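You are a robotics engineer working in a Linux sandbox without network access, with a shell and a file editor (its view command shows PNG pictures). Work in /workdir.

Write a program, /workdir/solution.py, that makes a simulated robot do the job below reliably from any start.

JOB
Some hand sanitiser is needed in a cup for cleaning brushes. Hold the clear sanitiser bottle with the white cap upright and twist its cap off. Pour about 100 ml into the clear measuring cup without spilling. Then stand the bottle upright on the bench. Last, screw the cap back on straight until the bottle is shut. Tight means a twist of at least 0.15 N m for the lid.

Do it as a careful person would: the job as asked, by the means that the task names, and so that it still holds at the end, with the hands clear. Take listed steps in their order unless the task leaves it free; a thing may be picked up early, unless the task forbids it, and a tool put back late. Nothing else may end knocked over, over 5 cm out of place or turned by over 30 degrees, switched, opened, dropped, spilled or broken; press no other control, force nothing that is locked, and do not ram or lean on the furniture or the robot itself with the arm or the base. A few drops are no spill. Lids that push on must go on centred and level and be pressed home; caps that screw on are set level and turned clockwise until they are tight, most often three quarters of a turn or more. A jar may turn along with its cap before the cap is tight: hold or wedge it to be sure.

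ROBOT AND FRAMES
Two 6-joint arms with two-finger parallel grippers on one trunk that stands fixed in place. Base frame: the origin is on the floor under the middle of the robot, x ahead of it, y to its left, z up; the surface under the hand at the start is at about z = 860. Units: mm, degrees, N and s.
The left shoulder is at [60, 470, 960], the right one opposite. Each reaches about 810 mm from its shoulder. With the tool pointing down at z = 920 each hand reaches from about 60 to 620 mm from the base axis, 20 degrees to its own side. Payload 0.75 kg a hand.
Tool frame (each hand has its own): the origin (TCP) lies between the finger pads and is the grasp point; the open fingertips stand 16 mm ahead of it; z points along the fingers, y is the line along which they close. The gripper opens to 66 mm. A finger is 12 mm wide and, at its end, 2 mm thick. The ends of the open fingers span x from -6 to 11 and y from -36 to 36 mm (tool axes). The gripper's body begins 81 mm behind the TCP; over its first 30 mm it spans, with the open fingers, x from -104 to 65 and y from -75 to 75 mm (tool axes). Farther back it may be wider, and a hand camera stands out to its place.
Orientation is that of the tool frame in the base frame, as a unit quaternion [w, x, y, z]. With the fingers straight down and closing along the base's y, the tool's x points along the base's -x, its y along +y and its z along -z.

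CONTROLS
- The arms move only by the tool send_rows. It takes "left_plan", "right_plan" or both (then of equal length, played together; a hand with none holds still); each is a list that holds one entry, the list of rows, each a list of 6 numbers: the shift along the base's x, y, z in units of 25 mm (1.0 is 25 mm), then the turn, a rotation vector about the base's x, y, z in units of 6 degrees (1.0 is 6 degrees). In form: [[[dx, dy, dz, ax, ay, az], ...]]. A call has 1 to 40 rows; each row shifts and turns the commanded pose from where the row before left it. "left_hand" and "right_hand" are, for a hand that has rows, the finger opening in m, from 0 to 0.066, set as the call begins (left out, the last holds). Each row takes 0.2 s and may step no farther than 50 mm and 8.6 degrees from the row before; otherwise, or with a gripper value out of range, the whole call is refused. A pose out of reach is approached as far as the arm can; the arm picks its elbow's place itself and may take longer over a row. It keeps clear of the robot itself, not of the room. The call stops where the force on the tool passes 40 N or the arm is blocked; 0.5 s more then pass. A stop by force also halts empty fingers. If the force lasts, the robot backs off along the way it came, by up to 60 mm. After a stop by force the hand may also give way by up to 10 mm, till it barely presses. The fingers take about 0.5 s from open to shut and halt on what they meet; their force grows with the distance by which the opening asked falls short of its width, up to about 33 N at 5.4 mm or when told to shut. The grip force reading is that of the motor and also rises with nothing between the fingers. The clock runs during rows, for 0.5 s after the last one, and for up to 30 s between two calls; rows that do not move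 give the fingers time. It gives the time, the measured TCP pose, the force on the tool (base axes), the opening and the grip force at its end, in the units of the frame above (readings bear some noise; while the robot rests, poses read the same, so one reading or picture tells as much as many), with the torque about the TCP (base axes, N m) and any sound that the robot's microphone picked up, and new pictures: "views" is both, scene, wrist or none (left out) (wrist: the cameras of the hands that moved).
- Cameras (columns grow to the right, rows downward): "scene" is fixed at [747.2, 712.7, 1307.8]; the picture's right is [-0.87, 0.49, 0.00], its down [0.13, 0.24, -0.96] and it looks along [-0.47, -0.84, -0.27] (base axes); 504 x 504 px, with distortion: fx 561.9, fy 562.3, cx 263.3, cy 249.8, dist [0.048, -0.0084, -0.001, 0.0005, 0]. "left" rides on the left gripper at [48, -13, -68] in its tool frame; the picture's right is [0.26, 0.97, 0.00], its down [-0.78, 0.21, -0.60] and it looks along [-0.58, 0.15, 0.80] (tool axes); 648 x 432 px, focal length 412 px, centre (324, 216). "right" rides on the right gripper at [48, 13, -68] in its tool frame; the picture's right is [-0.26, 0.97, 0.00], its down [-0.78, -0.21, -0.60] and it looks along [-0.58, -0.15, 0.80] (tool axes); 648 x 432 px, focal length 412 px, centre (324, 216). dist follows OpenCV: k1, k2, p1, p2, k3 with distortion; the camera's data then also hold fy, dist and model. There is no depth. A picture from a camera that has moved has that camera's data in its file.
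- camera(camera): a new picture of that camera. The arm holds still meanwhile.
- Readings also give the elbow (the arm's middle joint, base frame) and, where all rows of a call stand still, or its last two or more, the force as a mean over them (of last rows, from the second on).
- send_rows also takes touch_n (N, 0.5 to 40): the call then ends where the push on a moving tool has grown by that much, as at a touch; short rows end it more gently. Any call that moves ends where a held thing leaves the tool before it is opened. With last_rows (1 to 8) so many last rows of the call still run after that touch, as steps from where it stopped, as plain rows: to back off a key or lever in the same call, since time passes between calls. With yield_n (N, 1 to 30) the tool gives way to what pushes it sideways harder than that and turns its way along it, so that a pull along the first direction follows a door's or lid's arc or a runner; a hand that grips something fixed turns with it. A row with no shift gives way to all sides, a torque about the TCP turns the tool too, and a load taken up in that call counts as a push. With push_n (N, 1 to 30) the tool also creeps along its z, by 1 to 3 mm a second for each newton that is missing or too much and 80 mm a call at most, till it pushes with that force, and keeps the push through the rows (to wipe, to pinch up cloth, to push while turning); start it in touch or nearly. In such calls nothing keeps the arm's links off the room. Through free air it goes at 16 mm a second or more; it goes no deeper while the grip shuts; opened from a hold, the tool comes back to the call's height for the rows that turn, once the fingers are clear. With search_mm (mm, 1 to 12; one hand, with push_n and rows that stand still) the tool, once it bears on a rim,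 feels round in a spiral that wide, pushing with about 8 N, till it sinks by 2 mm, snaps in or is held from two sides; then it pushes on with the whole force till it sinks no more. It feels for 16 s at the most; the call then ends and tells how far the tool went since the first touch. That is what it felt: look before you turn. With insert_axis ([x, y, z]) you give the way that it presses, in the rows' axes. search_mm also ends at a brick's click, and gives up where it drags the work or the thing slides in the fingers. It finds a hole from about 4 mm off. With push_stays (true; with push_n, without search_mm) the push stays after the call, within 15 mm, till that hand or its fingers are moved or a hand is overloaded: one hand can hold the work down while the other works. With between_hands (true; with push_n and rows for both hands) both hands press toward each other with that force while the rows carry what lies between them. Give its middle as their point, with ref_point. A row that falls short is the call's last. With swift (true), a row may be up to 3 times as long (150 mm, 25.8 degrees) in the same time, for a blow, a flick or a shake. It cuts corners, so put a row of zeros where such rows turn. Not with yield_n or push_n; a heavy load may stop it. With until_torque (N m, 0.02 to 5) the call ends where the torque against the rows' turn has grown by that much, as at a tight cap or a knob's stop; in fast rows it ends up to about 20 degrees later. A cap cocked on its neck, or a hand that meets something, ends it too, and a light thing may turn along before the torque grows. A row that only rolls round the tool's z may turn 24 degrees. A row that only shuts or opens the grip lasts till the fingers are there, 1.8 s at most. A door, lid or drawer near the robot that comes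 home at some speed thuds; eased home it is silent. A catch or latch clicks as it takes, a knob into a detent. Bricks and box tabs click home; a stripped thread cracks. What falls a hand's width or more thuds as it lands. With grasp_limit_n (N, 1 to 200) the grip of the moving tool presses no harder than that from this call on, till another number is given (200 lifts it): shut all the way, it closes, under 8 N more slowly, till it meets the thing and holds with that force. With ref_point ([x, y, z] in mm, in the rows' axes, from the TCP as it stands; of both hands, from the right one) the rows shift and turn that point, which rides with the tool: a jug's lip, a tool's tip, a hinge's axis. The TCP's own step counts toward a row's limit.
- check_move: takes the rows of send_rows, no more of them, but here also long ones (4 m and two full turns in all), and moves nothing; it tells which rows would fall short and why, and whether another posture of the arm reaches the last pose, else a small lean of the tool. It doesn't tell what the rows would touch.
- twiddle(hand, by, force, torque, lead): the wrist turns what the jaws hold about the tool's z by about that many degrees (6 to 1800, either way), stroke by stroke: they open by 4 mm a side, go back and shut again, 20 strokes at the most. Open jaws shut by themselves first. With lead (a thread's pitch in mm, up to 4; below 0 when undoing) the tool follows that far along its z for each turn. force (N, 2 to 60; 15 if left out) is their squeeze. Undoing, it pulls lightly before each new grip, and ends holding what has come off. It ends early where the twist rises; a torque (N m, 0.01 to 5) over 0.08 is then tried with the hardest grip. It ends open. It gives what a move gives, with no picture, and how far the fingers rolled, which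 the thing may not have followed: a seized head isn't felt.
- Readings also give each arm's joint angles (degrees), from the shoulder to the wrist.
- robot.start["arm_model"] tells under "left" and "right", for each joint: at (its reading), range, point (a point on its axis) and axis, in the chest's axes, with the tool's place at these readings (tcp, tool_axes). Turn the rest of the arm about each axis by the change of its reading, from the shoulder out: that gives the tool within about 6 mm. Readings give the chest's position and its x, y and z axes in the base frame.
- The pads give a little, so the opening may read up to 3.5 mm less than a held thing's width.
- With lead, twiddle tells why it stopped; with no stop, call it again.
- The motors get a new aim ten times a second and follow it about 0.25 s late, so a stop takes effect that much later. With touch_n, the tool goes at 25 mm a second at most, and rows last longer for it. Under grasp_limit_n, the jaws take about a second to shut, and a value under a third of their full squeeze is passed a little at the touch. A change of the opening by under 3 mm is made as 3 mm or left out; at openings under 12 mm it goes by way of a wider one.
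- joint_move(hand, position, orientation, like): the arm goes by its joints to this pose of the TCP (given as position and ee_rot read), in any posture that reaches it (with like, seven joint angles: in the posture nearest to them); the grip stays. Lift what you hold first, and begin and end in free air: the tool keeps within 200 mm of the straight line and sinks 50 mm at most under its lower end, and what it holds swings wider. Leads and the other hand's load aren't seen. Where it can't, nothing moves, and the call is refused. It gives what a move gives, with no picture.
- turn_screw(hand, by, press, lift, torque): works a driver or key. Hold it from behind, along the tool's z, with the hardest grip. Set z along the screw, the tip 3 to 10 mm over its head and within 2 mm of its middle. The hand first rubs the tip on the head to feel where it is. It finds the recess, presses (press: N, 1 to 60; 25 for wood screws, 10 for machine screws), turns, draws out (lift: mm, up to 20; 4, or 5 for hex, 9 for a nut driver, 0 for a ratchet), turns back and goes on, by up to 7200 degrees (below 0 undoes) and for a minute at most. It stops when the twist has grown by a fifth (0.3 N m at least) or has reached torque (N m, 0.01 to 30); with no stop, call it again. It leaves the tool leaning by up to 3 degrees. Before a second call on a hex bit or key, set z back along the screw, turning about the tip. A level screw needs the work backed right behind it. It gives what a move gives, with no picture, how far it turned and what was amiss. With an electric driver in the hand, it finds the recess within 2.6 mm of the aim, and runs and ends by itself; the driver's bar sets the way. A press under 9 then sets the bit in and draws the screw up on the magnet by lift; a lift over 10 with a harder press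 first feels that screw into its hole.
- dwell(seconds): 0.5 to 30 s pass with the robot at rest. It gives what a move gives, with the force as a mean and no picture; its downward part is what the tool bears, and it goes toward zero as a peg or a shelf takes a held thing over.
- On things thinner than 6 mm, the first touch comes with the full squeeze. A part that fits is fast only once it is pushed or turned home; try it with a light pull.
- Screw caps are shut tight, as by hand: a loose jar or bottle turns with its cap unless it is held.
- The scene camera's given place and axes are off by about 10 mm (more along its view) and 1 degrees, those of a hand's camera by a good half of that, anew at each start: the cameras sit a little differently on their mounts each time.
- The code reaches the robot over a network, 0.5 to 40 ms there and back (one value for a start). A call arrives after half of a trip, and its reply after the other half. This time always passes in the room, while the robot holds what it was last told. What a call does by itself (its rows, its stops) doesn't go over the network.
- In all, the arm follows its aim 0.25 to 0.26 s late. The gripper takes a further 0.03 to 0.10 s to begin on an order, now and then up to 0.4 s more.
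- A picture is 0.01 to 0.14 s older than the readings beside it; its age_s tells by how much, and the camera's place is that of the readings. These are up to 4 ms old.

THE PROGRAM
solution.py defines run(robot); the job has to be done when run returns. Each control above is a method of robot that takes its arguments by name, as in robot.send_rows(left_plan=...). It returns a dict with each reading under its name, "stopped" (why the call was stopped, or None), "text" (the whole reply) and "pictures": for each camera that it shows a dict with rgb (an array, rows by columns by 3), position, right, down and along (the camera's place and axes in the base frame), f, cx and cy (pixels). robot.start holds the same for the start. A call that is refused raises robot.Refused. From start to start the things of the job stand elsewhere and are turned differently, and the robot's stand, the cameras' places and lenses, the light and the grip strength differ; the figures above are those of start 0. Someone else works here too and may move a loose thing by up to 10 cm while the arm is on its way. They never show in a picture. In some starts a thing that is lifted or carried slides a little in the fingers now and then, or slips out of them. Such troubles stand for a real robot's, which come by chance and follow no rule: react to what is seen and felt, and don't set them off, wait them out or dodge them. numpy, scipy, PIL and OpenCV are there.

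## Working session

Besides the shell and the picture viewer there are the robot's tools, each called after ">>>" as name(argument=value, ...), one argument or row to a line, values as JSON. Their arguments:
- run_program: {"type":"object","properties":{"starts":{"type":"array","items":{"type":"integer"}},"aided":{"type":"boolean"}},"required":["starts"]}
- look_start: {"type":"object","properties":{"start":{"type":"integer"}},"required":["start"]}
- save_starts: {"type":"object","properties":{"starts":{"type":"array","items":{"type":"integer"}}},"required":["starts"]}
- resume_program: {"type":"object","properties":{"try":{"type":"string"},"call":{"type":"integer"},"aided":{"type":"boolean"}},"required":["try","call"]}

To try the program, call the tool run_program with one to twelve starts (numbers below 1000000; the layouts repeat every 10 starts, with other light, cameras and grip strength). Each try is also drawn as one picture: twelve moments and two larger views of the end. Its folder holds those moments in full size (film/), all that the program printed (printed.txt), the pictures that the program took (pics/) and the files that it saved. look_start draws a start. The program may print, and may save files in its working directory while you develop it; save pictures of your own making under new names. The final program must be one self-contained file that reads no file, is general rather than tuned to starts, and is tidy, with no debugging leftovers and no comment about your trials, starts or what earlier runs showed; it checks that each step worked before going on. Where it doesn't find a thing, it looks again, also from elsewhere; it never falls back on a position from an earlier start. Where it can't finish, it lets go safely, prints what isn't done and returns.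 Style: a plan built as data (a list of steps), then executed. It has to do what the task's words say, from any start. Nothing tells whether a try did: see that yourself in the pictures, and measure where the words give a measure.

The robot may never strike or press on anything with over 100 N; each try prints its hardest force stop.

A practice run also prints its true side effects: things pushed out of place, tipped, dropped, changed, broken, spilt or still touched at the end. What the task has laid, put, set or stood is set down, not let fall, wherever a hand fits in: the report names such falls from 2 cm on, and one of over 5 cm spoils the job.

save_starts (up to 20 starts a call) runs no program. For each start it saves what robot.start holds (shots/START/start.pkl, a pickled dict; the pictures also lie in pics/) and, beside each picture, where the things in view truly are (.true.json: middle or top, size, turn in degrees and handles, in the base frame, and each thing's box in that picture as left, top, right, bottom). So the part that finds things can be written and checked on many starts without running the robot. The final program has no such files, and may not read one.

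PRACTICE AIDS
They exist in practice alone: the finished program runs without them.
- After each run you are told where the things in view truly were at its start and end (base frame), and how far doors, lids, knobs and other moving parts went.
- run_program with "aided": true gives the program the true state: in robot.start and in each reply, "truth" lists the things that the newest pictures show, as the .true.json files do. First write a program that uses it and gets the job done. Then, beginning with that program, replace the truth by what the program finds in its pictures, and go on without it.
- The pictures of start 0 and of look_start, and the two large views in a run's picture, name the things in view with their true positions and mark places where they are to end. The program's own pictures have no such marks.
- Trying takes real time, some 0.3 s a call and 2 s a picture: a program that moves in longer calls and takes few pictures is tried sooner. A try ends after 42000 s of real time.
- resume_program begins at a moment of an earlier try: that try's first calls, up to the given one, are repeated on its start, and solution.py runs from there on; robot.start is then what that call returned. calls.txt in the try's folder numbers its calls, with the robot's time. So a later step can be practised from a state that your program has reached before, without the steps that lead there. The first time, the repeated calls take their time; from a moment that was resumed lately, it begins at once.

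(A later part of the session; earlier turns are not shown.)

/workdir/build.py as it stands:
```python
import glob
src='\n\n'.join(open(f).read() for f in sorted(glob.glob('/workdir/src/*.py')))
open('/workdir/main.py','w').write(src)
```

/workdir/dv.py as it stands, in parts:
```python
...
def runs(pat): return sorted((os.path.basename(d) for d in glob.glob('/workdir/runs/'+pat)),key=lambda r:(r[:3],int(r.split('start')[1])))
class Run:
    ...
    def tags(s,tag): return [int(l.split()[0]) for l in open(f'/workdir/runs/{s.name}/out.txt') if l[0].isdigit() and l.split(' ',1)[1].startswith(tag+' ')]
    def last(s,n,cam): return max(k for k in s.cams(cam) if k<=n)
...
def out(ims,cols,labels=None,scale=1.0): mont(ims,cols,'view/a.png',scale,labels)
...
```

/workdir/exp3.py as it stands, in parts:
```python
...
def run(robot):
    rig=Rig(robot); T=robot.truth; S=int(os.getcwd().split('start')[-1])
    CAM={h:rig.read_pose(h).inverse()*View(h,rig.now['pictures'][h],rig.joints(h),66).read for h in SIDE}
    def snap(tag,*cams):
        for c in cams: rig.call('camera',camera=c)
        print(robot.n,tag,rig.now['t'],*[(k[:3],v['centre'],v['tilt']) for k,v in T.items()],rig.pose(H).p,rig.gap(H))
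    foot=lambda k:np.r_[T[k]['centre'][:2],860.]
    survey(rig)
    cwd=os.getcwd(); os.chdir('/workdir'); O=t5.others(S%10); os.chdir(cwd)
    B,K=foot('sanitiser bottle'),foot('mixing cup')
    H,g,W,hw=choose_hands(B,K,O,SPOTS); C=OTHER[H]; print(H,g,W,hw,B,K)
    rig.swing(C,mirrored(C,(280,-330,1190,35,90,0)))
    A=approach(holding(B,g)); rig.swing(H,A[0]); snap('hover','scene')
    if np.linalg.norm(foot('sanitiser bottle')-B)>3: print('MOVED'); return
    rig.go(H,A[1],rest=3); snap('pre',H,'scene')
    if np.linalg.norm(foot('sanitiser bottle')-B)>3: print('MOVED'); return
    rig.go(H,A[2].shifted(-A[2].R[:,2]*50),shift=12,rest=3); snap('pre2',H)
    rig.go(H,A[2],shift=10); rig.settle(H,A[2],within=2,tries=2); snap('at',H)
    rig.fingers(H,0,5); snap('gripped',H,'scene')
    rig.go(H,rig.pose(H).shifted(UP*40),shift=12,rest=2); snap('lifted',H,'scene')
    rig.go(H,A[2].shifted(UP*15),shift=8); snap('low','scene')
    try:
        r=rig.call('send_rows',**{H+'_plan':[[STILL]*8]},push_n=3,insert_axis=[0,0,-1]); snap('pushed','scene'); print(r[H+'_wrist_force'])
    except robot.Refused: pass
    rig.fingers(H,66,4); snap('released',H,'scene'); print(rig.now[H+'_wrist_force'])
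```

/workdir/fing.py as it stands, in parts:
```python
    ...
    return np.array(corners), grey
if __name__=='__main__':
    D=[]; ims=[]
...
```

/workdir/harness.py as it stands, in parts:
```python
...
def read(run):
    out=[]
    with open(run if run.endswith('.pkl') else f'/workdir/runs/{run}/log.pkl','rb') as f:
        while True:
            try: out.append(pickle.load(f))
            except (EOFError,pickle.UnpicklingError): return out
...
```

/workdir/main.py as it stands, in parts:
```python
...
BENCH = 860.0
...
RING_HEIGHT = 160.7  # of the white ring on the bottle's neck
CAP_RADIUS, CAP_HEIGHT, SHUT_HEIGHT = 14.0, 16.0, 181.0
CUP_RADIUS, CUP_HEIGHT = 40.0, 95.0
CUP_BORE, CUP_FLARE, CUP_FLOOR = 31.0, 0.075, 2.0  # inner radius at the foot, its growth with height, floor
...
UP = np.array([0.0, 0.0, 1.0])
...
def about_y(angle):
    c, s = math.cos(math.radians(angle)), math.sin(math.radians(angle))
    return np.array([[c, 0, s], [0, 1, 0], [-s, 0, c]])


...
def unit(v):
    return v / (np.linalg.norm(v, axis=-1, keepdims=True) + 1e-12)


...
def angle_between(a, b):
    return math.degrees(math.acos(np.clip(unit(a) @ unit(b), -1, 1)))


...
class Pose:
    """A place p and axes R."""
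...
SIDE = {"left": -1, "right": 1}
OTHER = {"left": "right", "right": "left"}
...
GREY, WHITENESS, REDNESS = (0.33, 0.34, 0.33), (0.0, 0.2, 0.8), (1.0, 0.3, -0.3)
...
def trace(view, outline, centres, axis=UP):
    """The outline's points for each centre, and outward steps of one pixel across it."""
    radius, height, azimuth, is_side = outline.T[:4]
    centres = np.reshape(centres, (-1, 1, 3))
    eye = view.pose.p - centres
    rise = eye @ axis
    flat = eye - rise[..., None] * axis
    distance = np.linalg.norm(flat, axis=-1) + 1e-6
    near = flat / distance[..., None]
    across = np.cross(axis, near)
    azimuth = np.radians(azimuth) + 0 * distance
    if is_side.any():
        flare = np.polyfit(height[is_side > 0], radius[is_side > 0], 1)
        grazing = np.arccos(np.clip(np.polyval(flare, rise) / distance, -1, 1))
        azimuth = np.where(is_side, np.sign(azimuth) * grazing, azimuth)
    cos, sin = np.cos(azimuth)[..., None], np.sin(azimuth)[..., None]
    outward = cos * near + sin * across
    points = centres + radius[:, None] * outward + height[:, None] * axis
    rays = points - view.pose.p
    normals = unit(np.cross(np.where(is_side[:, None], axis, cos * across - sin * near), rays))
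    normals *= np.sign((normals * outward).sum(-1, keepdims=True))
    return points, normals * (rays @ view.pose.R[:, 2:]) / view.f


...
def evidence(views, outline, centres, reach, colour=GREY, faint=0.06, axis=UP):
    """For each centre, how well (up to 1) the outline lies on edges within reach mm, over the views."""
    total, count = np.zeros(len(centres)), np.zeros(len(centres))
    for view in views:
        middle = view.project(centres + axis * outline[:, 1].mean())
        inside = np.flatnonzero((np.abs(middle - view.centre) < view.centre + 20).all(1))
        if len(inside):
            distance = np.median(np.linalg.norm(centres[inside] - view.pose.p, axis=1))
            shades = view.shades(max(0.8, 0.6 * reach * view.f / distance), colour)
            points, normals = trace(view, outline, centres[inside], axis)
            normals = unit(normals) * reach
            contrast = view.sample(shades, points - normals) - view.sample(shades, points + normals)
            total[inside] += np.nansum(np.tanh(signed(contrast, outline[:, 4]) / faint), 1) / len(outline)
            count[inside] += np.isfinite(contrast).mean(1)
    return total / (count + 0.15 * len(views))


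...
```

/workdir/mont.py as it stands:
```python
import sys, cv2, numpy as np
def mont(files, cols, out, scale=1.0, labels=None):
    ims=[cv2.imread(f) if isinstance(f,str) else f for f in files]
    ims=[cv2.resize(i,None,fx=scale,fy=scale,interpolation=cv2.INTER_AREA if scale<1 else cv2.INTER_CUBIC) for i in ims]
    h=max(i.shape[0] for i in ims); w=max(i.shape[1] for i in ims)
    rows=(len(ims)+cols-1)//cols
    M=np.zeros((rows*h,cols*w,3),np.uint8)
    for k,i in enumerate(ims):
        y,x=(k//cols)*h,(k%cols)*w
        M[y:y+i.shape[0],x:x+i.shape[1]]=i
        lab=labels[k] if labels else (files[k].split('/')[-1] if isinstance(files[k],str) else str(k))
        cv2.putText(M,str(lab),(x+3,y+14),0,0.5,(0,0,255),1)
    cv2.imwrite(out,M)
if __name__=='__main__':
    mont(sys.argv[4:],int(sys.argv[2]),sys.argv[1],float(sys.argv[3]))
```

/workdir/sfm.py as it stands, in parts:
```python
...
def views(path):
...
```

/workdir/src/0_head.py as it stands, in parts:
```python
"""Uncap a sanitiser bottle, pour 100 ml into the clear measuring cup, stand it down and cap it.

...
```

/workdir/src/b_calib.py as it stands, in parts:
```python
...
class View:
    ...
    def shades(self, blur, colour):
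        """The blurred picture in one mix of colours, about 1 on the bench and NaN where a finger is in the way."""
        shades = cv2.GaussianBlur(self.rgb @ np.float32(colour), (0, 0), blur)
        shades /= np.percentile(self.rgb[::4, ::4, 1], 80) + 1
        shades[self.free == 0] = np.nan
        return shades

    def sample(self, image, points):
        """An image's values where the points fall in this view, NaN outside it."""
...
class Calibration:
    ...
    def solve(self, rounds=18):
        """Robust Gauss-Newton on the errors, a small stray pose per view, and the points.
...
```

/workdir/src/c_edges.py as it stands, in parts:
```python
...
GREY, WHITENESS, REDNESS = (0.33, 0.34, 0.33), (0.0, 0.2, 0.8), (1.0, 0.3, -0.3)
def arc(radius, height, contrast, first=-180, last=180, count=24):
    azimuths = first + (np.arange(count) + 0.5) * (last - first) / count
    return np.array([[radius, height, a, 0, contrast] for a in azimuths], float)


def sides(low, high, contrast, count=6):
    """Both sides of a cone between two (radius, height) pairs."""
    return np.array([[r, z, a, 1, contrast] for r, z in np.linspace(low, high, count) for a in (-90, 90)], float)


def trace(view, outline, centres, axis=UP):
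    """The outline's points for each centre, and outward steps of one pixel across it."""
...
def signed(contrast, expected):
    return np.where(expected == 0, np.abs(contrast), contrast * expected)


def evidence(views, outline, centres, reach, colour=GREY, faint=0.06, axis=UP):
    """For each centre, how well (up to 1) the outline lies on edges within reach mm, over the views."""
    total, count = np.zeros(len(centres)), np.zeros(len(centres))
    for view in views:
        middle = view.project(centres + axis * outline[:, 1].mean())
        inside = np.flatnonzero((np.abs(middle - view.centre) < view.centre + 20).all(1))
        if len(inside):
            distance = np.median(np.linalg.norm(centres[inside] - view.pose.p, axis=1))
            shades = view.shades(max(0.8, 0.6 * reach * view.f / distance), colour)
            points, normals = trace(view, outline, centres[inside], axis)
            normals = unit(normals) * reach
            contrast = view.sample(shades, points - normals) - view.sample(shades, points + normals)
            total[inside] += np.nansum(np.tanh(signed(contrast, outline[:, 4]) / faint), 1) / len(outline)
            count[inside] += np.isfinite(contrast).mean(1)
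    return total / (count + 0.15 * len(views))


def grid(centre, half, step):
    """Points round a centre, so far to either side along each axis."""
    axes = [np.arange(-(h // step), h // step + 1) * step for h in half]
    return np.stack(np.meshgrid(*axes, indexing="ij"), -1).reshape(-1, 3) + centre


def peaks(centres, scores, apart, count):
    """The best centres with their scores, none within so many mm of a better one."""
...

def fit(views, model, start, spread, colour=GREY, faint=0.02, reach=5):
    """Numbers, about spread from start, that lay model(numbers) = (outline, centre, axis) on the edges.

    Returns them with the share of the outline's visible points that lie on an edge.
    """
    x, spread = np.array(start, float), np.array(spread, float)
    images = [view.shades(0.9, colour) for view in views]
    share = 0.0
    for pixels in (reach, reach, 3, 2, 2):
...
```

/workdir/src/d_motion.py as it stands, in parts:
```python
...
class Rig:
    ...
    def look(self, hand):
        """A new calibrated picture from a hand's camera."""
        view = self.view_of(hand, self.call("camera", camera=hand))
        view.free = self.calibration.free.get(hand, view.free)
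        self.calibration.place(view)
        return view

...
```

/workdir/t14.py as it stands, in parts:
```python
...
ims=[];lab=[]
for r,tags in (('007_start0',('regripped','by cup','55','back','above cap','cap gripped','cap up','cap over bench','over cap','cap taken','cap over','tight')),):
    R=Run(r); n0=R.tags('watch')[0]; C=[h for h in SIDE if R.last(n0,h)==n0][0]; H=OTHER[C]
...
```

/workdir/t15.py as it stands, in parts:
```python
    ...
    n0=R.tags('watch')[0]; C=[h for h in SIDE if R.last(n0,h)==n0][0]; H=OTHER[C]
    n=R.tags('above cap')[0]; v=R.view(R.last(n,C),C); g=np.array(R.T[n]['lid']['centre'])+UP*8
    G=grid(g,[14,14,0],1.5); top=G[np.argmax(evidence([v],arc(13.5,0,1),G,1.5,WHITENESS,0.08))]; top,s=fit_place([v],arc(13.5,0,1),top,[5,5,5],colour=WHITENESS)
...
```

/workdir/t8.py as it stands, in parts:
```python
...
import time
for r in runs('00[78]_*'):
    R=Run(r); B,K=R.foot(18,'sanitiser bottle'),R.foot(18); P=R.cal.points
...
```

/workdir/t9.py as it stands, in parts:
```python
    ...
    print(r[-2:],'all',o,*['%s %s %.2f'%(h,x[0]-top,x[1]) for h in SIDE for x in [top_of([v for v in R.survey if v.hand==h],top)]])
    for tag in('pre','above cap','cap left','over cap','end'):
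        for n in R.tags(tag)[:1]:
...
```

View /workdir/view/a.png

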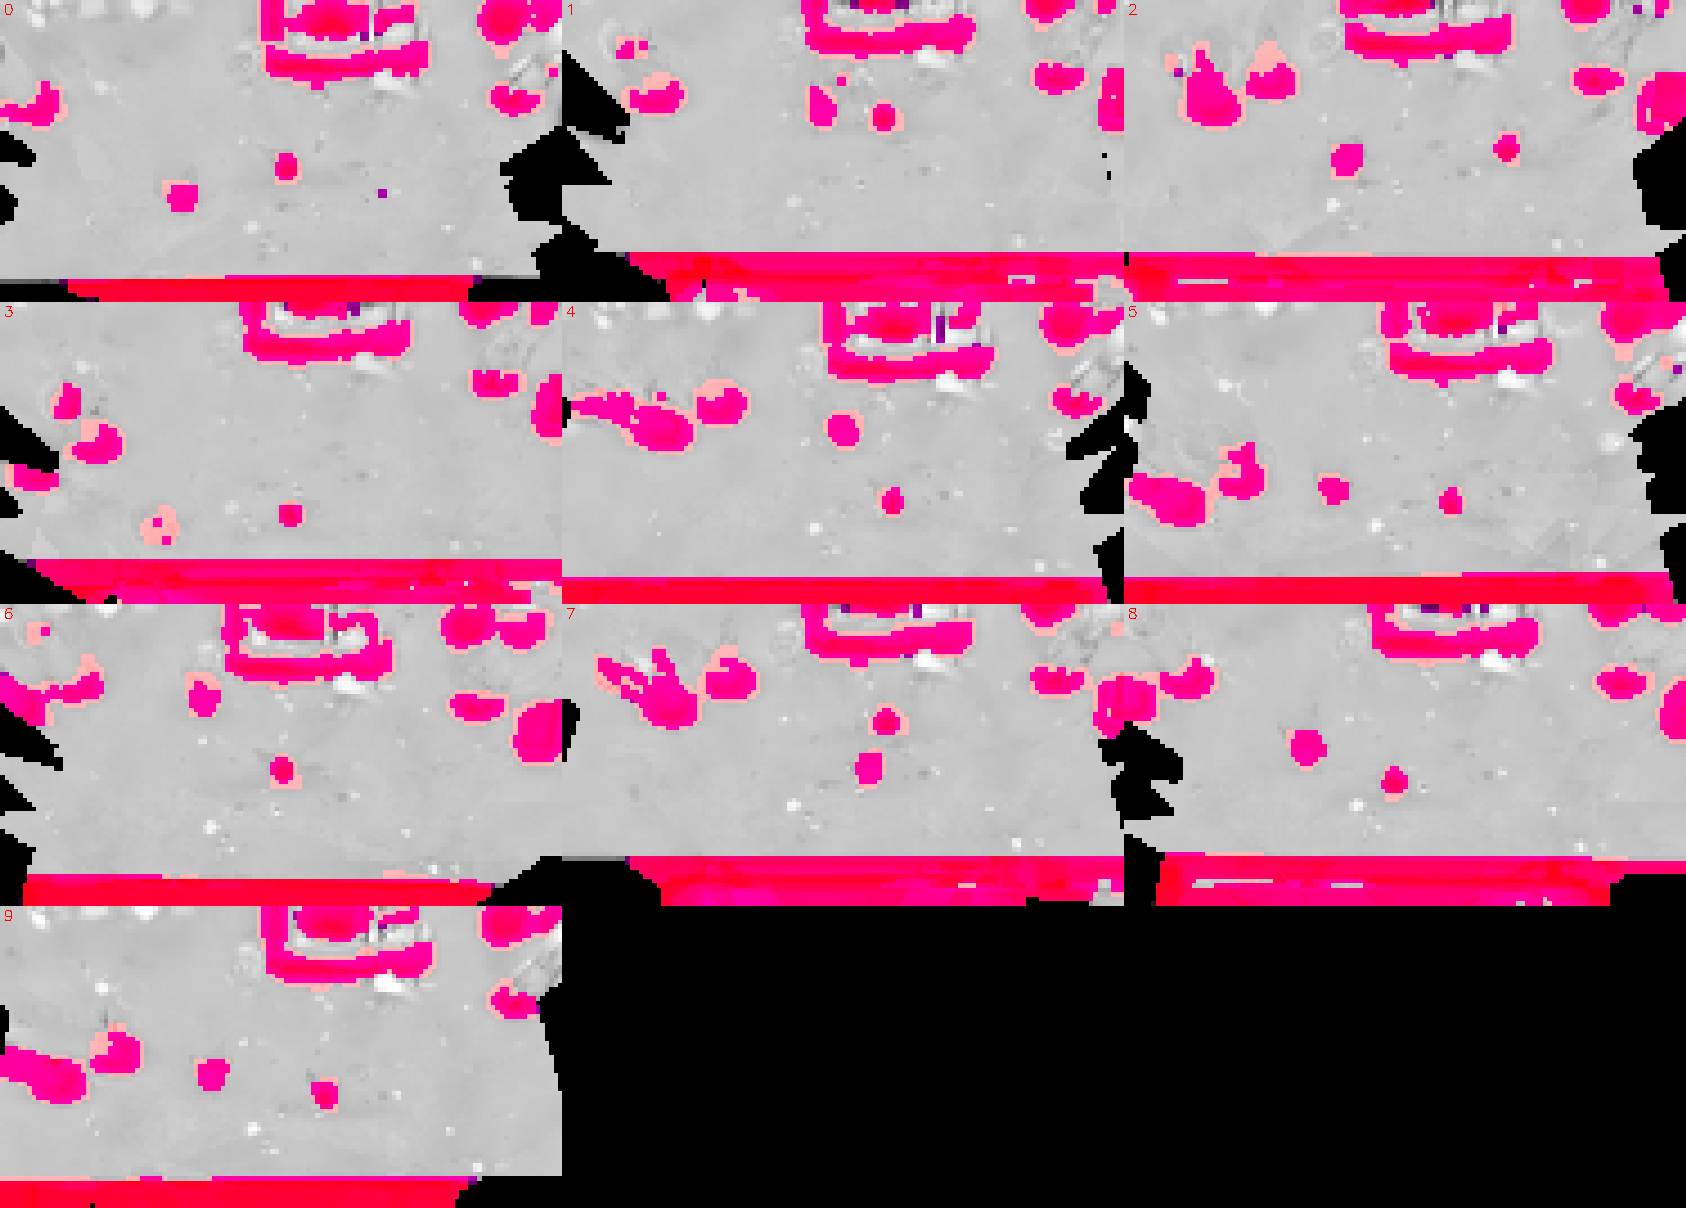

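```bash
cd /workdir && git init -q . 2>/dev/null; printf 'runs/\nshots/\npics/\nview/\nstart0/\n__pycache__/\n*.pkl\n' > .gitignore; git mv -k src/e_plan.py src/e_plan.py 2>/dev/null; cat > src/d_find.py <<'E'
# ---------------------------------------------------------------- finding the things

# How a thing looks: its outline, the colours and contrast that show it, the step to search in,
# and the least evidence that counts as having found it.
Look = collections.namedtuple("Look", "outline colour faint step enough")


def ring(height, facing):
    """The white neck ring, seen from above (facing 1) or from below (-1)."""
    return np.r_[arc(14, height - facing, 1, -80, 80, 10), arc(14, height + facing, 1, 100, 260, 10),
                 arc(11, height + facing, -1, count=16)]


def cap(top, contrast):
    """The cap seen from above: its top, its sides and its lower edge."""
    return np.r_[arc(13.5, top, contrast, 100, 260, 14), arc(13.5, top, 1, -60, 60, 10),
                 arc(CAP_RADIUS, top - CAP_HEIGHT, 0, -60, 60, 8),
                 sides((CAP_RADIUS, top - 13), (CAP_RADIUS, top - 3), 0, 3)]


BOTTLE_FOOT = arc(27, 0, -1, -70, 70, 8)
SHUT_BOTTLE = Look(np.r_[arc(13.5, SHUT_HEIGHT, 1, count=16), BOTTLE_FOOT], WHITENESS, 0.08, 6, 0.5)
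OPEN_BOTTLE = Look(np.r_[ring(RING_HEIGHT, 1)[::2], BOTTLE_FOOT], WHITENESS, 0.08, 3, 0.4)
RING_FROM_ABOVE = Look(ring(RING_HEIGHT, 1), WHITENESS, 0.08, 2, 0.5)
RING_FROM_BELOW = Look(ring(RING_HEIGHT, -1), GREY, 0.05, 2, 0.45)
CAP_FROM_BELOW = Look(np.r_[ring(RING_HEIGHT, -1)[10:], arc(13.7, SHUT_HEIGHT, 1, -70, 70, 10),
                            sides((CAP_RADIUS, 167), (CAP_RADIUS, 179), 1, 5)], GREY, 0.08, 2.5, 0.5)
CAP_TOP = Look(arc(13.5, 0, 1), WHITENESS, 0.06, 2.5, 0.6)
CUP = Look(np.r_[sides((33, 15), (39, 85), -1, 7), arc(39.5, CUP_HEIGHT, -1, 110, 250, 6),
                 arc(39.5, CUP_HEIGHT, 1, -70, 70, 8), arc(32, 0, -1, -60, 60, 6)], GREY, 0.05, 5, 0.35)


def candidates(views, look, near, half, rise=3.0):
    """The likeliest places, as (evidence, centre), within half mm of a point and about its height."""
    centres = grid(near, [*np.broadcast_to(half, 2), 0], look.step)
    found = []
    for _, centre in peaks(centres, evidence(views, look, centres, 0.6 * look.step), 25, 4):
        fine = grid(centre, [look.step, look.step, rise], look.step / 3)
        centre = fine[np.argmax(evidence(views, look, fine, 0.4 * look.step))]
        centre = fit(views, look, lambda x: (x, UP), centre, [3, 3, rise])
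        found.append((evidence(views, look, centre[None], 0.4 * look.step)[0], centre))
    return sorted(found, key=lambda candidate: -candidate[0])


def locate(views, look, near, half, rise=3.0):
    """Where a thing is, or None. The clear cup is told from opaque ones by casting no shadow."""
    for score, centre in candidates(views, look, near, half, rise):
        if score > look.enough and not (look is CUP and shadow(views, centre) > 0.1):
            return centre
    return None


def shadow(views, foot):
    """By what share the bench is darker just before a cup's foot than farther from it."""
    shares = []
    for view in views:
        light = view.shades(1.5, GREY)
        close, far = (view.sample(light, trace(view, arc(r, 0, 0, -50, 50, 9), foot)[0][0]) for r in (39, 75))
        shares += [1 - a / b for a, b in zip(close, far) if np.isfinite(a + b) and b > 0.5]
    return np.median(shares) if shares else 0.0


def map_bench(views, known):
    """Clear spots on the bench, and cylinders (x, y, radius, top) round all that stands there but the known."""
    cells = grid([480, 0, BENCH], [330, 620, 0], 10)
    light = []
    for view in views:
        seen = view.sample(np.where(view.free, cv2.GaussianBlur(np.float32(view.rgb.max(2)), (0, 0), 2), np.nan), cells)
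        light.append(seen / np.nanpercentile(seen, 65))
    cells = cells.reshape(len(np.unique(cells[:, 0])), -1, 3)
    light = np.ma.median(np.ma.masked_invalid(light), 0).filled(np.nan).reshape(cells.shape[:2])
    light /= ndimage.percentile_filter(np.nan_to_num(light, nan=0.9), 75, 19)
    dark = ndimage.binary_opening(light < 0.9, np.ones((3, 3)))
    for foot in known:
        dark &= np.linalg.norm(cells - foot, axis=2) > 70
    bare = ndimage.binary_opening(np.isfinite(light) & ~dark, np.ones((5, 5)))
    spots = cells[::3, ::3][ndimage.distance_transform_edt(np.pad(bare, 1))[1:-1:3, 1:-1:3] > 4.5]
    left, others = dark & (np.cumsum(bare, 0) > 3), []
    depth = 10 * ndimage.distance_transform_edt(left)
    while left.any():
        k = np.unravel_index(np.argmax(depth * left), left.shape)
        others.append([*cells[k][:2], depth[k] + 12, BENCH + 140])
        left &= np.linalg.norm(cells - cells[k], axis=2) > depth[k] + 22
    return list(spots), others
E
git mv -k src/d_motion.py src/e_motion.py 2>/dev/null || true; [ -f src/d_motion.py ] && mv src/d_motion.py src/e_motion.py; mv src/e_plan.py src/f_plan.py
python - <<'E'
p='/workdir/src/c_edges.py'; s=open(p).read()
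s=s.replace('''def evidence(views, outline, centres, reach, colour=GREY, faint=0.06, axis=UP):
    """For each centre, how well (up to 1) the outline lies on edges within reach mm, over the views."""
''','''def evidence(views, look, centres, reach, axis=UP):
    """For each centre, how well (up to 1) the outline lies on edges within reach mm, over the views."""
    outline = look.outline
''').replace("distance), colour)","distance), look.colour)").replace("outline[:, 4]) / faint), 1)","outline[:, 4]) / look.faint), 1)")
a=s.index('def fit(views')
s=s[:a]+'''def fit(views, look, model, start, spread, reach=4):
    """Numbers, about spread from start, with which model(numbers) = (centre, axis) lays the outline on edges."""
    x, spread, outline = np.array(start, float), np.array(spread, float), look.outline
    images = [view.shades(0.9, look.colour) for view in views]
    for pixels in (reach, reach, 3, 2, 2):
        steps = np.arange(-pixels - 1.5, pixels + 1.6, 0.5)
        slopes, misses, weights = [], [], []
        for view, image in zip(views, images):
            (points,), (normals,) = trace(view, outline, *model(x))
            profile = view.sample(image, points[:, None] + steps[:, None] * normals[:, None])
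            seen = np.isfinite(profile).all(1)
            edge = signed(profile[seen, :-4] - profile[seen, 4:], outline[seen, 4:])
            k = np.argmax(edge[:, 1:-1] * np.exp(-0.5 * (steps[3:-3] / pixels) ** 2), 1) + 1
            before, peak, after = (edge[np.arange(len(k)), k + i] for i in (-1, 0, 1))
            nudge = np.clip((after - before) / (2 * np.maximum(2 * peak - before - after, 1e-6)), -1, 1)
            moved = np.array([trace(view, outline, *model(x + 0.1 * e))[0][0] - points for e in np.eye(len(x))]) / 0.1
            slopes.append(((moved * normals).sum(2) / ((normals ** 2).sum(1) + 1e-9)).T[seen])
            misses.append(steps[k + 2] + 0.5 * nudge)
            weights.append(np.clip(3 * peak / look.faint - 0.5, 0, 1))
        slopes, misses, weights = (np.concatenate(a) for a in (slopes, misses, weights))
        step = np.zeros(len(x))
        for scale in (pixels, 1.5, 0.7, 0.7):
            weighted = slopes.T * weights / (scale ** 2 + (misses - slopes @ step) ** 2) / 4
            step = np.linalg.solve(weighted @ slopes + np.diag(spread ** -2.0),
                                   weighted @ misses + (start - x) / spread ** 2)
        x += step
    return x
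'''
open(p,'w').write(s)
E
python build.py; ls src
cat > t17.py <<'E'
from dv import *
import time
def rep(tag,views,look,truth,near,half,extra=''):
    t=time.process_time(); c=candidates(views,look,near,half)
    good=[x for x in c if np.linalg.norm((x[1]-truth)[:2])<18]; bad=[x for x in c if np.linalg.norm((x[1]-truth)[:2])>=18]
    sh=(lambda x:'/%.2f'%shadow(views,x)) if look is CUP else lambda x:''
    return '%s %s | %s %.1fs'%(tag,'%.2f%s %s'%(good[0][0],sh(good[0][1]),(good[0][1]-truth).round().astype(int)) if good else 'MISS',' '.join('%.2f%s'%(x[0],sh(x[1])) for x in bad[:2]),time.process_time()-t)
if __name__=='__main__':
  for r in runs('00[78]_*'):
    R=Run(r); B,K=R.foot(18,'sanitiser bottle'),R.foot(18); mid=np.array([480,0,BENCH])
    n=R.tags('pre')[0]; H=[h for h in SIDE if R.last(n,h)>=n-1][0]
    print(r[-2:],rep('B',R.survey,SHUT_BOTTLE,B,mid,[260,480]),rep('  K',R.survey,CUP,K,mid,[260,480]),rep('  pre',[R.view(R.last(n,H),H)],CAP_FROM_BELOW,B,B,110))
E
python t17.py
```

```text
0_head.py
a_geometry.py
b_calib.py
c_edges.py
d_find.py
e_motion.py
f_plan.py
t0 B 0.74 [-2  3 -1] | 0.32 0.32 1.1s   K 0.59/0.04 [-4  1  1] | 0.25/0.04 0.21/-0.01 2.1s   pre 0.65 [-5  1  0] | 0.36 0.32 0.1s
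t1 B 0.78 [ 5 -3  0] | 0.30 0.29 1.0s   K 0.62/0.07 [ 5 -3  0] | 0.24/0.07 0.19/0.01 2.1s   pre 0.70 [ 4 -3  1] | 0.34 0.32 0.1s
t2 B 0.70 [-6  0  0] | 0.36 0.30 0.9s   K 0.61/0.07 [-4 -2  1] | 0.46/0.29 0.43/0.25 2.1s   pre 0.73 [-7  0  1] | 0.31 0.29 0.1s
t3 B 0.65 [-4 -3  0] | 0.30 0.26 1.0s   K 0.53/0.03 [-4 -4  2] | 0.23/0.19 0.21/0.14 2.1s   pre 0.82 [-3 -1  1] | 0.38 0.26 0.1s
t6 B 0.77 [ 2 -6  0] | 0.28 0.27 1.0s   K 0.53/0.05 [  4 -10   1] | 0.25/0.05 0.22/0.03 2.1s   pre 0.80 [ 2 -7  0] | 0.46 0.41 0.1s
t7 B 0.77 [6 1 0] | 0.32 0.28 1.0s   K 0.62/0.05 [5 0 1] | 0.40/0.29 0.36/0.25 2.0s   pre 0.67 [5 1 0] | 0.33 0.24 0.1s
t4 B 0.59 [ 1  4 -1] | 0.35 0.30 0.9s   K 0.61/0.05 [-1  4  0] | 0.42/0.31 0.25/0.05 2.0s   pre 0.78 [1 3 2] | 0.52 0.20 0.1s
t5 B 0.73 [6 1 1] | 0.30 0.23 1.0s   K 0.57/0.05 [3 2 2] | 0.26/0.05 0.25/0.03 2.1s   pre 0.83 [3 1 2] | 0.38 0.33 0.1s
10 B 0.72 [-3  4 -1] | 0.30 0.29 1.0s   K 0.59/0.05 [-4  3  1] | 0.21/-0.01 0.20/0.02 2.0s   pre 0.70 [-4  3  0] | 0.26 0.26 0.1s
11 B 0.78 [ 5 -3  0] | 0.32 0.31 1.0s   K 0.60/0.06 [ 3 -3  0] | 0.21/0.15 0.19/0.07 1.9s   pre 0.65 [ 2 -3  1] | 0.30 0.27 0.1s
12 B 0.71 [-5  1  0] | 0.28 0.27 0.9s   K 0.59/0.06 [-3 -1  1] | 0.44/0.29 0.39/0.26 2.0s   pre 0.77 [-5  0  2] | 0.25 0.25 0.1s
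13 B 0.66 [-5 -2 -1] | 0.32 0.31 1.0s   K 0.52/0.03 [-5 -4  2] | 0.23/0.16 0.21/0.03 2.1s   pre 0.83 [-4 -2  1] | 0.45 0.31 0.1s
14 B 0.61 [0 3 0] | 0.35 0.28 1.0s   K 0.61/0.05 [-1  2  0] | 0.40/0.26 0.24/0.21 2.2s   pre 0.79 [0 1 2] | 0.54 0.51 0.1s
15 B 0.72 [7 2 0] | 0.37 0.31 1.0s   K 0.58/0.05 [4 3 2] | 0.25/0.15 0.23/0.04 2.0s   pre 0.79 [5 3 1] | 0.43 0.40 0.1s
16 B 0.72 [ 3 -6  0] | 0.32 0.31 1.0s   K 0.54/0.05 [  5 -10   1] | 0.25/0.05 0.24/0.04 2.0s   pre 0.83 [ 2 -7  1] | 0.44 0.40 0.1s
17 B 0.76 [ 4 -1 -1] | 0.37 0.25 1.1s   K 0.60/0.05 [ 4 -1  0] | 0.44/0.31 0.41/0.25 2.1s   pre 0.82 [4 2 1] | 0.31 0.29 0.1s
18 B 0.65 [ 3 -6  0] | 0.33 0.29 1.0s   K 0.62/0.07 [ 5 -7  1] | 0.23/0.04 0.22/0.06 2.0s   pre 0.76 [ 2 -6  1] | 0.54 0.30 0.1s
19 B 0.76 [7 1 0] | 0.36 0.28 1.0s   K 0.57/0.05 [7 1 1] | 0.23/0.11 0.22/0.12 2.2s   pre 0.83 [5 1 2] | 0.46 0.46 0.1s
```

```bash
cd /workdir && python - <<'E'
p='/workdir/src/d_find.py'; s=open(p).read()
s=s.replace("WHITENESS, 0.08, 6, 0.5)","WHITENESS, 0.08, 6, 0.48)").replace("GREY, 0.08, 2.5, 0.5)","GREY, 0.08, 2.5, 0.57)").replace("GREY, 0.05, 5, 0.35)","GREY, 0.05, 5, 0.38)").replace("centre) > 0.1)","centre) > 0.16)")
a=s.index('def cap(top'); b=s.index('BOTTLE_FOOT')
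s=s[:a]+s[b:]
s=s.replace('''CUP = Look(''','''HELD_CAP = Look(np.r_[arc(13.5, 0, 0, 95, 265, 16), arc(13.3, 0, 1, -60, 60, 10),
                      arc(CAP_RADIUS, -CAP_HEIGHT, 0, -60, 60, 10)], WHITENESS, 0.05, 1.5, 0.5)
CUP = Look(''')
s=s.replace('''def map_bench(''','''def find_held(view, look, tool, model, trials, spread):
    """The pose in the tool's frame, model(numbers), of a thing that the hand holds; None if it is not seen."""
    def placed(numbers):
        pose = tool * model(numbers)
        return pose.p, pose.R[:, 2]

    poses = [placed(numbers) for numbers in trials]
    scores = evidence([view], look, np.array([p for p, _ in poses]), 0.6 * look.step, np.array([a for _, a in poses]))
    numbers = fit([view], look, placed, trials[np.argmax(scores)], spread)
    centre, axis = placed(numbers)
    score = evidence([view], look, centre[None], 0.4 * look.step, axis)[0]
    DEBUG(score,numbers)
    return model(numbers) if score > look.enough else None


def bottle_in_hand(view, tool):
    """The bottle's foot in the level tool that holds it; it may have slid and swivelled between the pads."""
    def model(numbers):
        height, swivel, sideways, ahead = numbers
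        return Pose([0, sideways, ahead], about_y(swivel - 90)) * Pose(-UP * height)

    trials = [[height, swivel, y, 0] for height in range(85, 140, 2) for swivel in range(-24, 25, 2) for y in (-2, 0, 2)]
    return find_held(view, RING_FROM_BELOW, tool, model, np.array(trials, float), [5, 4, 2, 2])


def cap_in_hand(view, tool):
    """The top of the cap in the tool that holds it from above."""
    def model(numbers):
        return Pose(numbers[:3], about_y(180 + numbers[3]))

    trials = [[x, 0, z, tilt] for x in range(-8, 11) for z in range(-4, 14) for tilt in range(-24, 25, 8)]
    return find_held(view, HELD_CAP, tool, model, np.array(trials, float), [3, 1, 3, 8])


def volume_in_cup(level):
    """The ml under a level so high over the bench."""
    low, high = CUP_BORE + CUP_FLARE * CUP_FLOOR, CUP_BORE + CUP_FLARE * level
    return math.pi * max(0.0, level - CUP_FLOOR) * (low ** 2 + low * high + high ** 2) / 3000


def read_cup(view, empty, cup):
    """The ml in the cup, from where the picture has grown blue-grey since the one of the empty cup; None if unclear."""
    levels = np.arange(1.0, 70, 0.25)
    change = view.shades(0.8, REDNESS) / (empty.shades(0.8, REDNESS) + 0.05)
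    scores = []
    for level in levels:
        points, normals = trace(view, arc(CUP_BORE + CUP_FLARE * level, level, -1, count=48), cup)
        step = 1.3 * unit(normals[0])
        edge = np.tanh((view.sample(change, points[0] + step) - view.sample(change, points[0] - step)) / 0.06)
        scores.append(np.nan_to_num(edge).mean())
    k = np.argmax(scores)
    DEBUG(scores[k],levels[k])
    return volume_in_cup(levels[k]) if scores[k] > 0.4 else None


def map_bench(''')
open(p,'w').write(s)
p='/workdir/src/c_edges.py'; s=open(p).read()
s=s.replace('''    centres = np.reshape(centres, (-1, 1, 3))
    eye = view.pose.p - centres
    rise = eye @ axis
''','''    centres, axis = np.reshape(centres, (-1, 1, 3)), np.reshape(axis, (-1, 1, 3))
    eye = view.pose.p - centres
    rise = (eye * axis).sum(2)
''').replace("np.polyval(flare, rise) / distance","np.polyval(flare, rise) / distance")
s=s.replace('''    outline = look.outline
    total''','''    outline, axis = look.outline, np.broadcast_to(axis, centres.shape)
    total''').replace("centres[inside], axis)","centres[inside], axis[inside])")
open(p,'w').write(s)
E
cat > src/z_dev.py <<'E'
LAST=[]
def DEBUG(*a): LAST[:]=a
E
python build.py
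cat > t18.py <<'E'
from dv import *
from t17 import rep
import main
for r in runs('007_*'):
    R=Run(r)
    if not R.tags('watch'): continue
    n0=R.tags('watch')[0]; C=[h for h in SIDE if R.last(n0,h)==n0][0]; H=OTHER[C]; V=lambda n,h:R.view(R.last(n,h),h); print(r)
    K=R.foot(n0); print(rep('  watch',[V(n0,C)],CUP,K,K,120))
    for t in('above cap','cap left','over cap','end'):
        for n in R.tags(t)[:1]:
            g=np.array(R.T[n]['lid']['centre'])+UP*8; print(rep('  '+t,[V(n,C)],CAP_TOP,g,g,110))
    for t in('cap up',):
        for n in R.tags(t)[:1]:
            g=R.foot(n,'sanitiser bottle'); print(rep('  '+t,[V(n,C)],RING_FROM_ABOVE,g,g,30))
    for t in('cap gripped','cap up','cap over bench','cap taken','cap over','tight'):
        for n in R.tags(t)[-1:]:
            v=V(n,C); tool=R.rig.pose(C); P=cap_in_hand(v,tool); print('  held',t,'%.2f'%LAST[0],LAST[1],'true tilt',R.T[n]['lid']['tilt'],'tool %.1f'%angle_between(-tool.R[:,2],UP))
    for t in('gripped','lifted','over W','released','regripped','by cup','55','pour','back'):
        for n in R.tags(t)[-1:]:
            v=V(n,H); tool=R.rig.pose(H); P=bottle_in_hand(v,tool); T=R.T[n]['sanitiser bottle']; print('  bottle',t,'%.2f'%LAST[0],LAST[1],'true h %.0f'%(tool.p[2]-T['centre'][2]+89),T['tilt'])
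E
python t18.py
```

```text
007_start0
  watch 0.43/0.04 [-3  0  1] | 0.23/-0.04 0.19/0.01 0.1s
  above cap 0.87 [-2  3 -2] | 0.48 0.30 0.1s
  cap left 0.87 [-1  3  0] | 0.29 0.22 0.1s
  over cap 0.87 [-1  3 -1] | 0.30 0.28 0.1s
  end 0.86 [-2  1  0] | 0.44 0.40 0.1s
  cap up 0.70 [-3  1 -3] | 0.22 0.14 0.1s
  held cap gripped 0.78 [ 3.4 -0.6 -0.8  1.5] true tilt 0 tool 0.3
  held cap up 0.86 [ 0.7 -1.   2.  -3.6] true tilt 1 tool 0.2
  held cap over bench 0.58 [ 4.6 -0.1 -2.9  7.5] true tilt 0 tool 0.2
  held cap taken 0.85 [ 0.5 -0.9  3.9 -3. ] true tilt 0 tool 0.2
  held cap over 0.83 [ 2.2 -0.9  2.6 -0.4] true tilt 1 tool 0.5
  held tight 0.82 [ 4.1 -0.2 -0.3  1.9] true tilt 1 tool 0.7
  bottle gripped 0.74 [93.3 -3.4  1.2  1.4] true h 95 0
  bottle lifted 0.60 [96.1  0.9  1.2 -0.5] true h 99 1
  bottle over W 0.76 [96.3 -3.5  0.7 -0.9] true h 101 1
  bottle released 0.57 [118.1  -6.7  -0.3   0.3] true h 121 0
  bottle regripped 0.73 [94.7  0.5  2.1 -0.4] true h 99 1
  bottle by cup 0.78 [95.8  1.2  0.8 -0.4] true h 99 1
  bottle 55 0.73 [94.7  1.3  1.3 -0.4] true h 94 56
  bottle pour 0.34 [92.4 -1.   2.  -0.6] true h 88 89
  bottle back 0.54 [95.3  1.6  1.  -0.8] true h 98 1
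007_start1
  watch 0.50/0.00 [ 4 -9 -1] | 0.47/0.00 0.41/0.00 0.1s
  above cap 0.87 [ 5 -1  2] | 0.62 0.43 0.1s
  end MISS | 0.41 0.40 0.1s
  cap up 0.72 [ 4  0 -2] | 0.26 0.21 0.1s
  held cap gripped 0.87 [ 6.4 -0.5  3.   0.4] true tilt 1 tool 0.4
  held cap up 0.75 [ 2.4  0.4  8.5 -4.4] true tilt 1 tool 1.4
  held cap over 0.81 [ 2.4  0.3  8.8 -4.7] true tilt 1 tool 0.1
  held tight 0.41 [10.3  0.  10.7  4.4] true tilt 90 tool 0.2
  bottle gripped 0.77 [95.9  3.2 -0.6  0.4] true h 103 0
  bottle lifted 0.72 [96.2  1.5 -0.4  0.8] true h 102 1
  bottle over W 0.75 [96.7  1.  -0.3  1. ] true h 103 0
  bottle released 0.82 [128.9  -0.1  -0.8   1.8] true h 132 0
  bottle regripped 0.82 [94.4  3.5  0.7 -0.3] true h 103 1
  bottle by cup 0.77 [96.2  1.7 -0.5  0.7] true h 102 1
  bottle 55 0.71 [93.3  3.1 -0.3 -0. ] true h 96 55
  bottle pour 0.35 [99.4  5.  -1.  -0.6] true h 91 88
  bottle back 0.72 [95.8  2.2 -0.4  0.5] true h 102 1
007_start3
  watch MISS | 0.26/0.00 0.25/0.25 0.1s
  above cap 0.87 [-6 -4 -1] | 0.65 0.65 0.1s
  end MISS | 0.35 0.32 0.1s
  cap up 0.58 [-4  1 -3] | 0.29 0.18 0.1s
  held cap gripped 0.85 [-2.4  0.   3.4  1. ] true tilt 1 tool 0.5
  held cap up 0.65 [  1.4   0.1   4.5 -27.2] true tilt 2 tool 0.9
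  held cap over 0.80 [ 1.1  0.4  7.5 -3.4] true tilt 2 tool 0.3
  held tight 0.48 [ 9.5 -0.  14.2 27.3] true tilt 180 tool 0.2
  bottle gripped 0.80 [93.6 -1.5 -1.2 -0.4] true h 98 1
  bottle lifted 0.68 [84.9  5.8 -1.8  0.9] true h 99 3
  bottle over W 0.80 [94.1  3.  -1.4 -1. ] true h 99 2
  bottle released 0.66 [121.2 -10.9   1.5  -1.5] true h 122 0
  bottle regripped 0.81 [92.6  0.4 -1.4 -0.3] true h 100 0
  bottle by cup 0.83 [95.4  1.3 -0.9 -0.4] true h 99 2
  bottle 55 0.53 [95.5  1.9 -0.5 -0.7] true h 95 55
  bottle pour 0.28 [90.3  3.8 -1.5 -0.3] true h 90 88
  bottle back 0.69 [85.5  5.5 -2.   0.6] true h 100 3
007_start6
  watch 0.48/0.06 [ 6 -4  0] | 0.38/0.07 0.27/0.03 0.1s
  above cap 0.87 [ 1 -5 -1] | 0.42 0.32 0.1s
  cap left 0.87 [-3 -5  0] | 0.50 0.25 0.1s
  over cap 0.87 [-3 -5  0] | 0.49 0.36 0.1s
  end 0.87 [ 2 -2 -2] | 0.60 0.45 0.1s
  cap up 0.87 [-3 -3 -4] | 0.16 0.14 0.1s
  held cap gripped 0.70 [-4.6  0.9  2.1 -3.7] true tilt 0 tool 0.5
  held cap up 0.85 [-3.8  1.3  3.9 -3.7] true tilt 0 tool 0.5
  held cap over bench 0.75 [-3.6  1.3  4.9 -3.4] true tilt 0 tool 0.3
  held cap taken 0.84 [-5.1  1.5  4.  -3.4] true tilt 0 tool 0.1
  held cap over 0.86 [-4.6  1.3  3.3 -3.4] true tilt 0 tool 0.1
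  held tight 0.69 [-6.   0.3 -4.2  5.3] true tilt 3 tool 0.5
  bottle gripped 0.78 [94.8  6.   2.5  1.1] true h 100 1
  bottle lifted 0.82 [98.2  2.5  0.8  0.4] true h 103 3
  bottle over W 0.82 [102.6   1.3   0.7   0.8] true h 107 4
  bottle released 0.68 [107.7  15.2   2.2   0.9] true h 119 0
  bottle regripped 0.84 [91.9  7.6  1.2  0.1] true h 99 0
  bottle by cup 0.82 [97.1  2.9  0.8  0.3] true h 103 3
  bottle 55 0.74 [98.5  1.8  0.9  0.6] true h 97 55
  bottle pour 0.11 [118.6 -10.6   0.7   0.2] true h 88 88
  bottle back 0.81 [98.4  1.6  0.6  0.8] true h 103 3
007_start7
  watch 0.49/0.00 [ 4 -1  3] | 0.29/0.00 0.27/-0.04 0.1s
  above cap 0.87 [3 0 0] | 0.65 0.36 0.1s
  end MISS | 0.40 0.36 0.0s
  cap up 0.87 [ 2  1 -3] | 0.25 0.19 0.0s
  held cap gripped 0.82 [ 3.6 -0.3  0.5  1.2] true tilt 1 tool 0.6
  held cap up 0.77 [ 3.4  0.  -3.6 -0.4] true tilt 0 tool 0.1
  held cap over 0.81 [ 3.5  0.3 -3.3 -0.9] true tilt 0 tool 0.4
  held tight 0.52 [-7.1  0.1  9.  10.9] true tilt 0 tool 0.7
  bottle gripped 0.72 [96.5  2.4  0.3 -0.2] true h 103 2
  bottle lifted 0.75 [97.6  0.  -1.1  0.6] true h 102 2
  bottle over W 0.67 [95.6  1.9 -1.6 -0.3] true h 102 1
  bottle released 0.58 [127.4 -12.5   3.7  -1.4] true h 117 1
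  bottle regripped 0.77 [96.3  4.6 -1.9  2. ] true h 102 0
  bottle by cup 0.82 [97.   0.7 -1.5  0.3] true h 102 2
  bottle 55 0.85 [95.   1.8 -1.1  0.2] true h 97 55
  bottle pour 0.32 [84.7  0.6 -1.2 -0. ] true h 91 88
  bottle back 0.67 [97.3  0.3 -1.3  0.7] true h 101 2
```

```bash
cd /workdir && cat > t19.py <<'E'
from dv import *
ims=[];lab=[]
for r in runs('007_*'):
    R=Run(r)
    if not R.tags('watch'): continue
    n0=R.tags('watch')[0]; C=[h for h in SIDE if R.last(n0,h)==n0][0]; V=lambda n,h:R.view(R.last(n,h),h)
    for t in('cap gripped','cap up','cap over'):
        n=R.tags(t)[-1]; v=V(n,C); x0=230 if C=='right' else 218
        ims.append(cv2.resize(v.rgb[90:290,225:425,::-1],None,fx=1.8,fy=1.8,interpolation=cv2.INTER_CUBIC)); lab.append(r[-1]+' '+t)
out(ims[0::3]+ims[1::3]+ims[2::3],5,lab[0::3]+lab[1::3]+lab[2::3])
E
python t19.py
```

```text
(no output)
```

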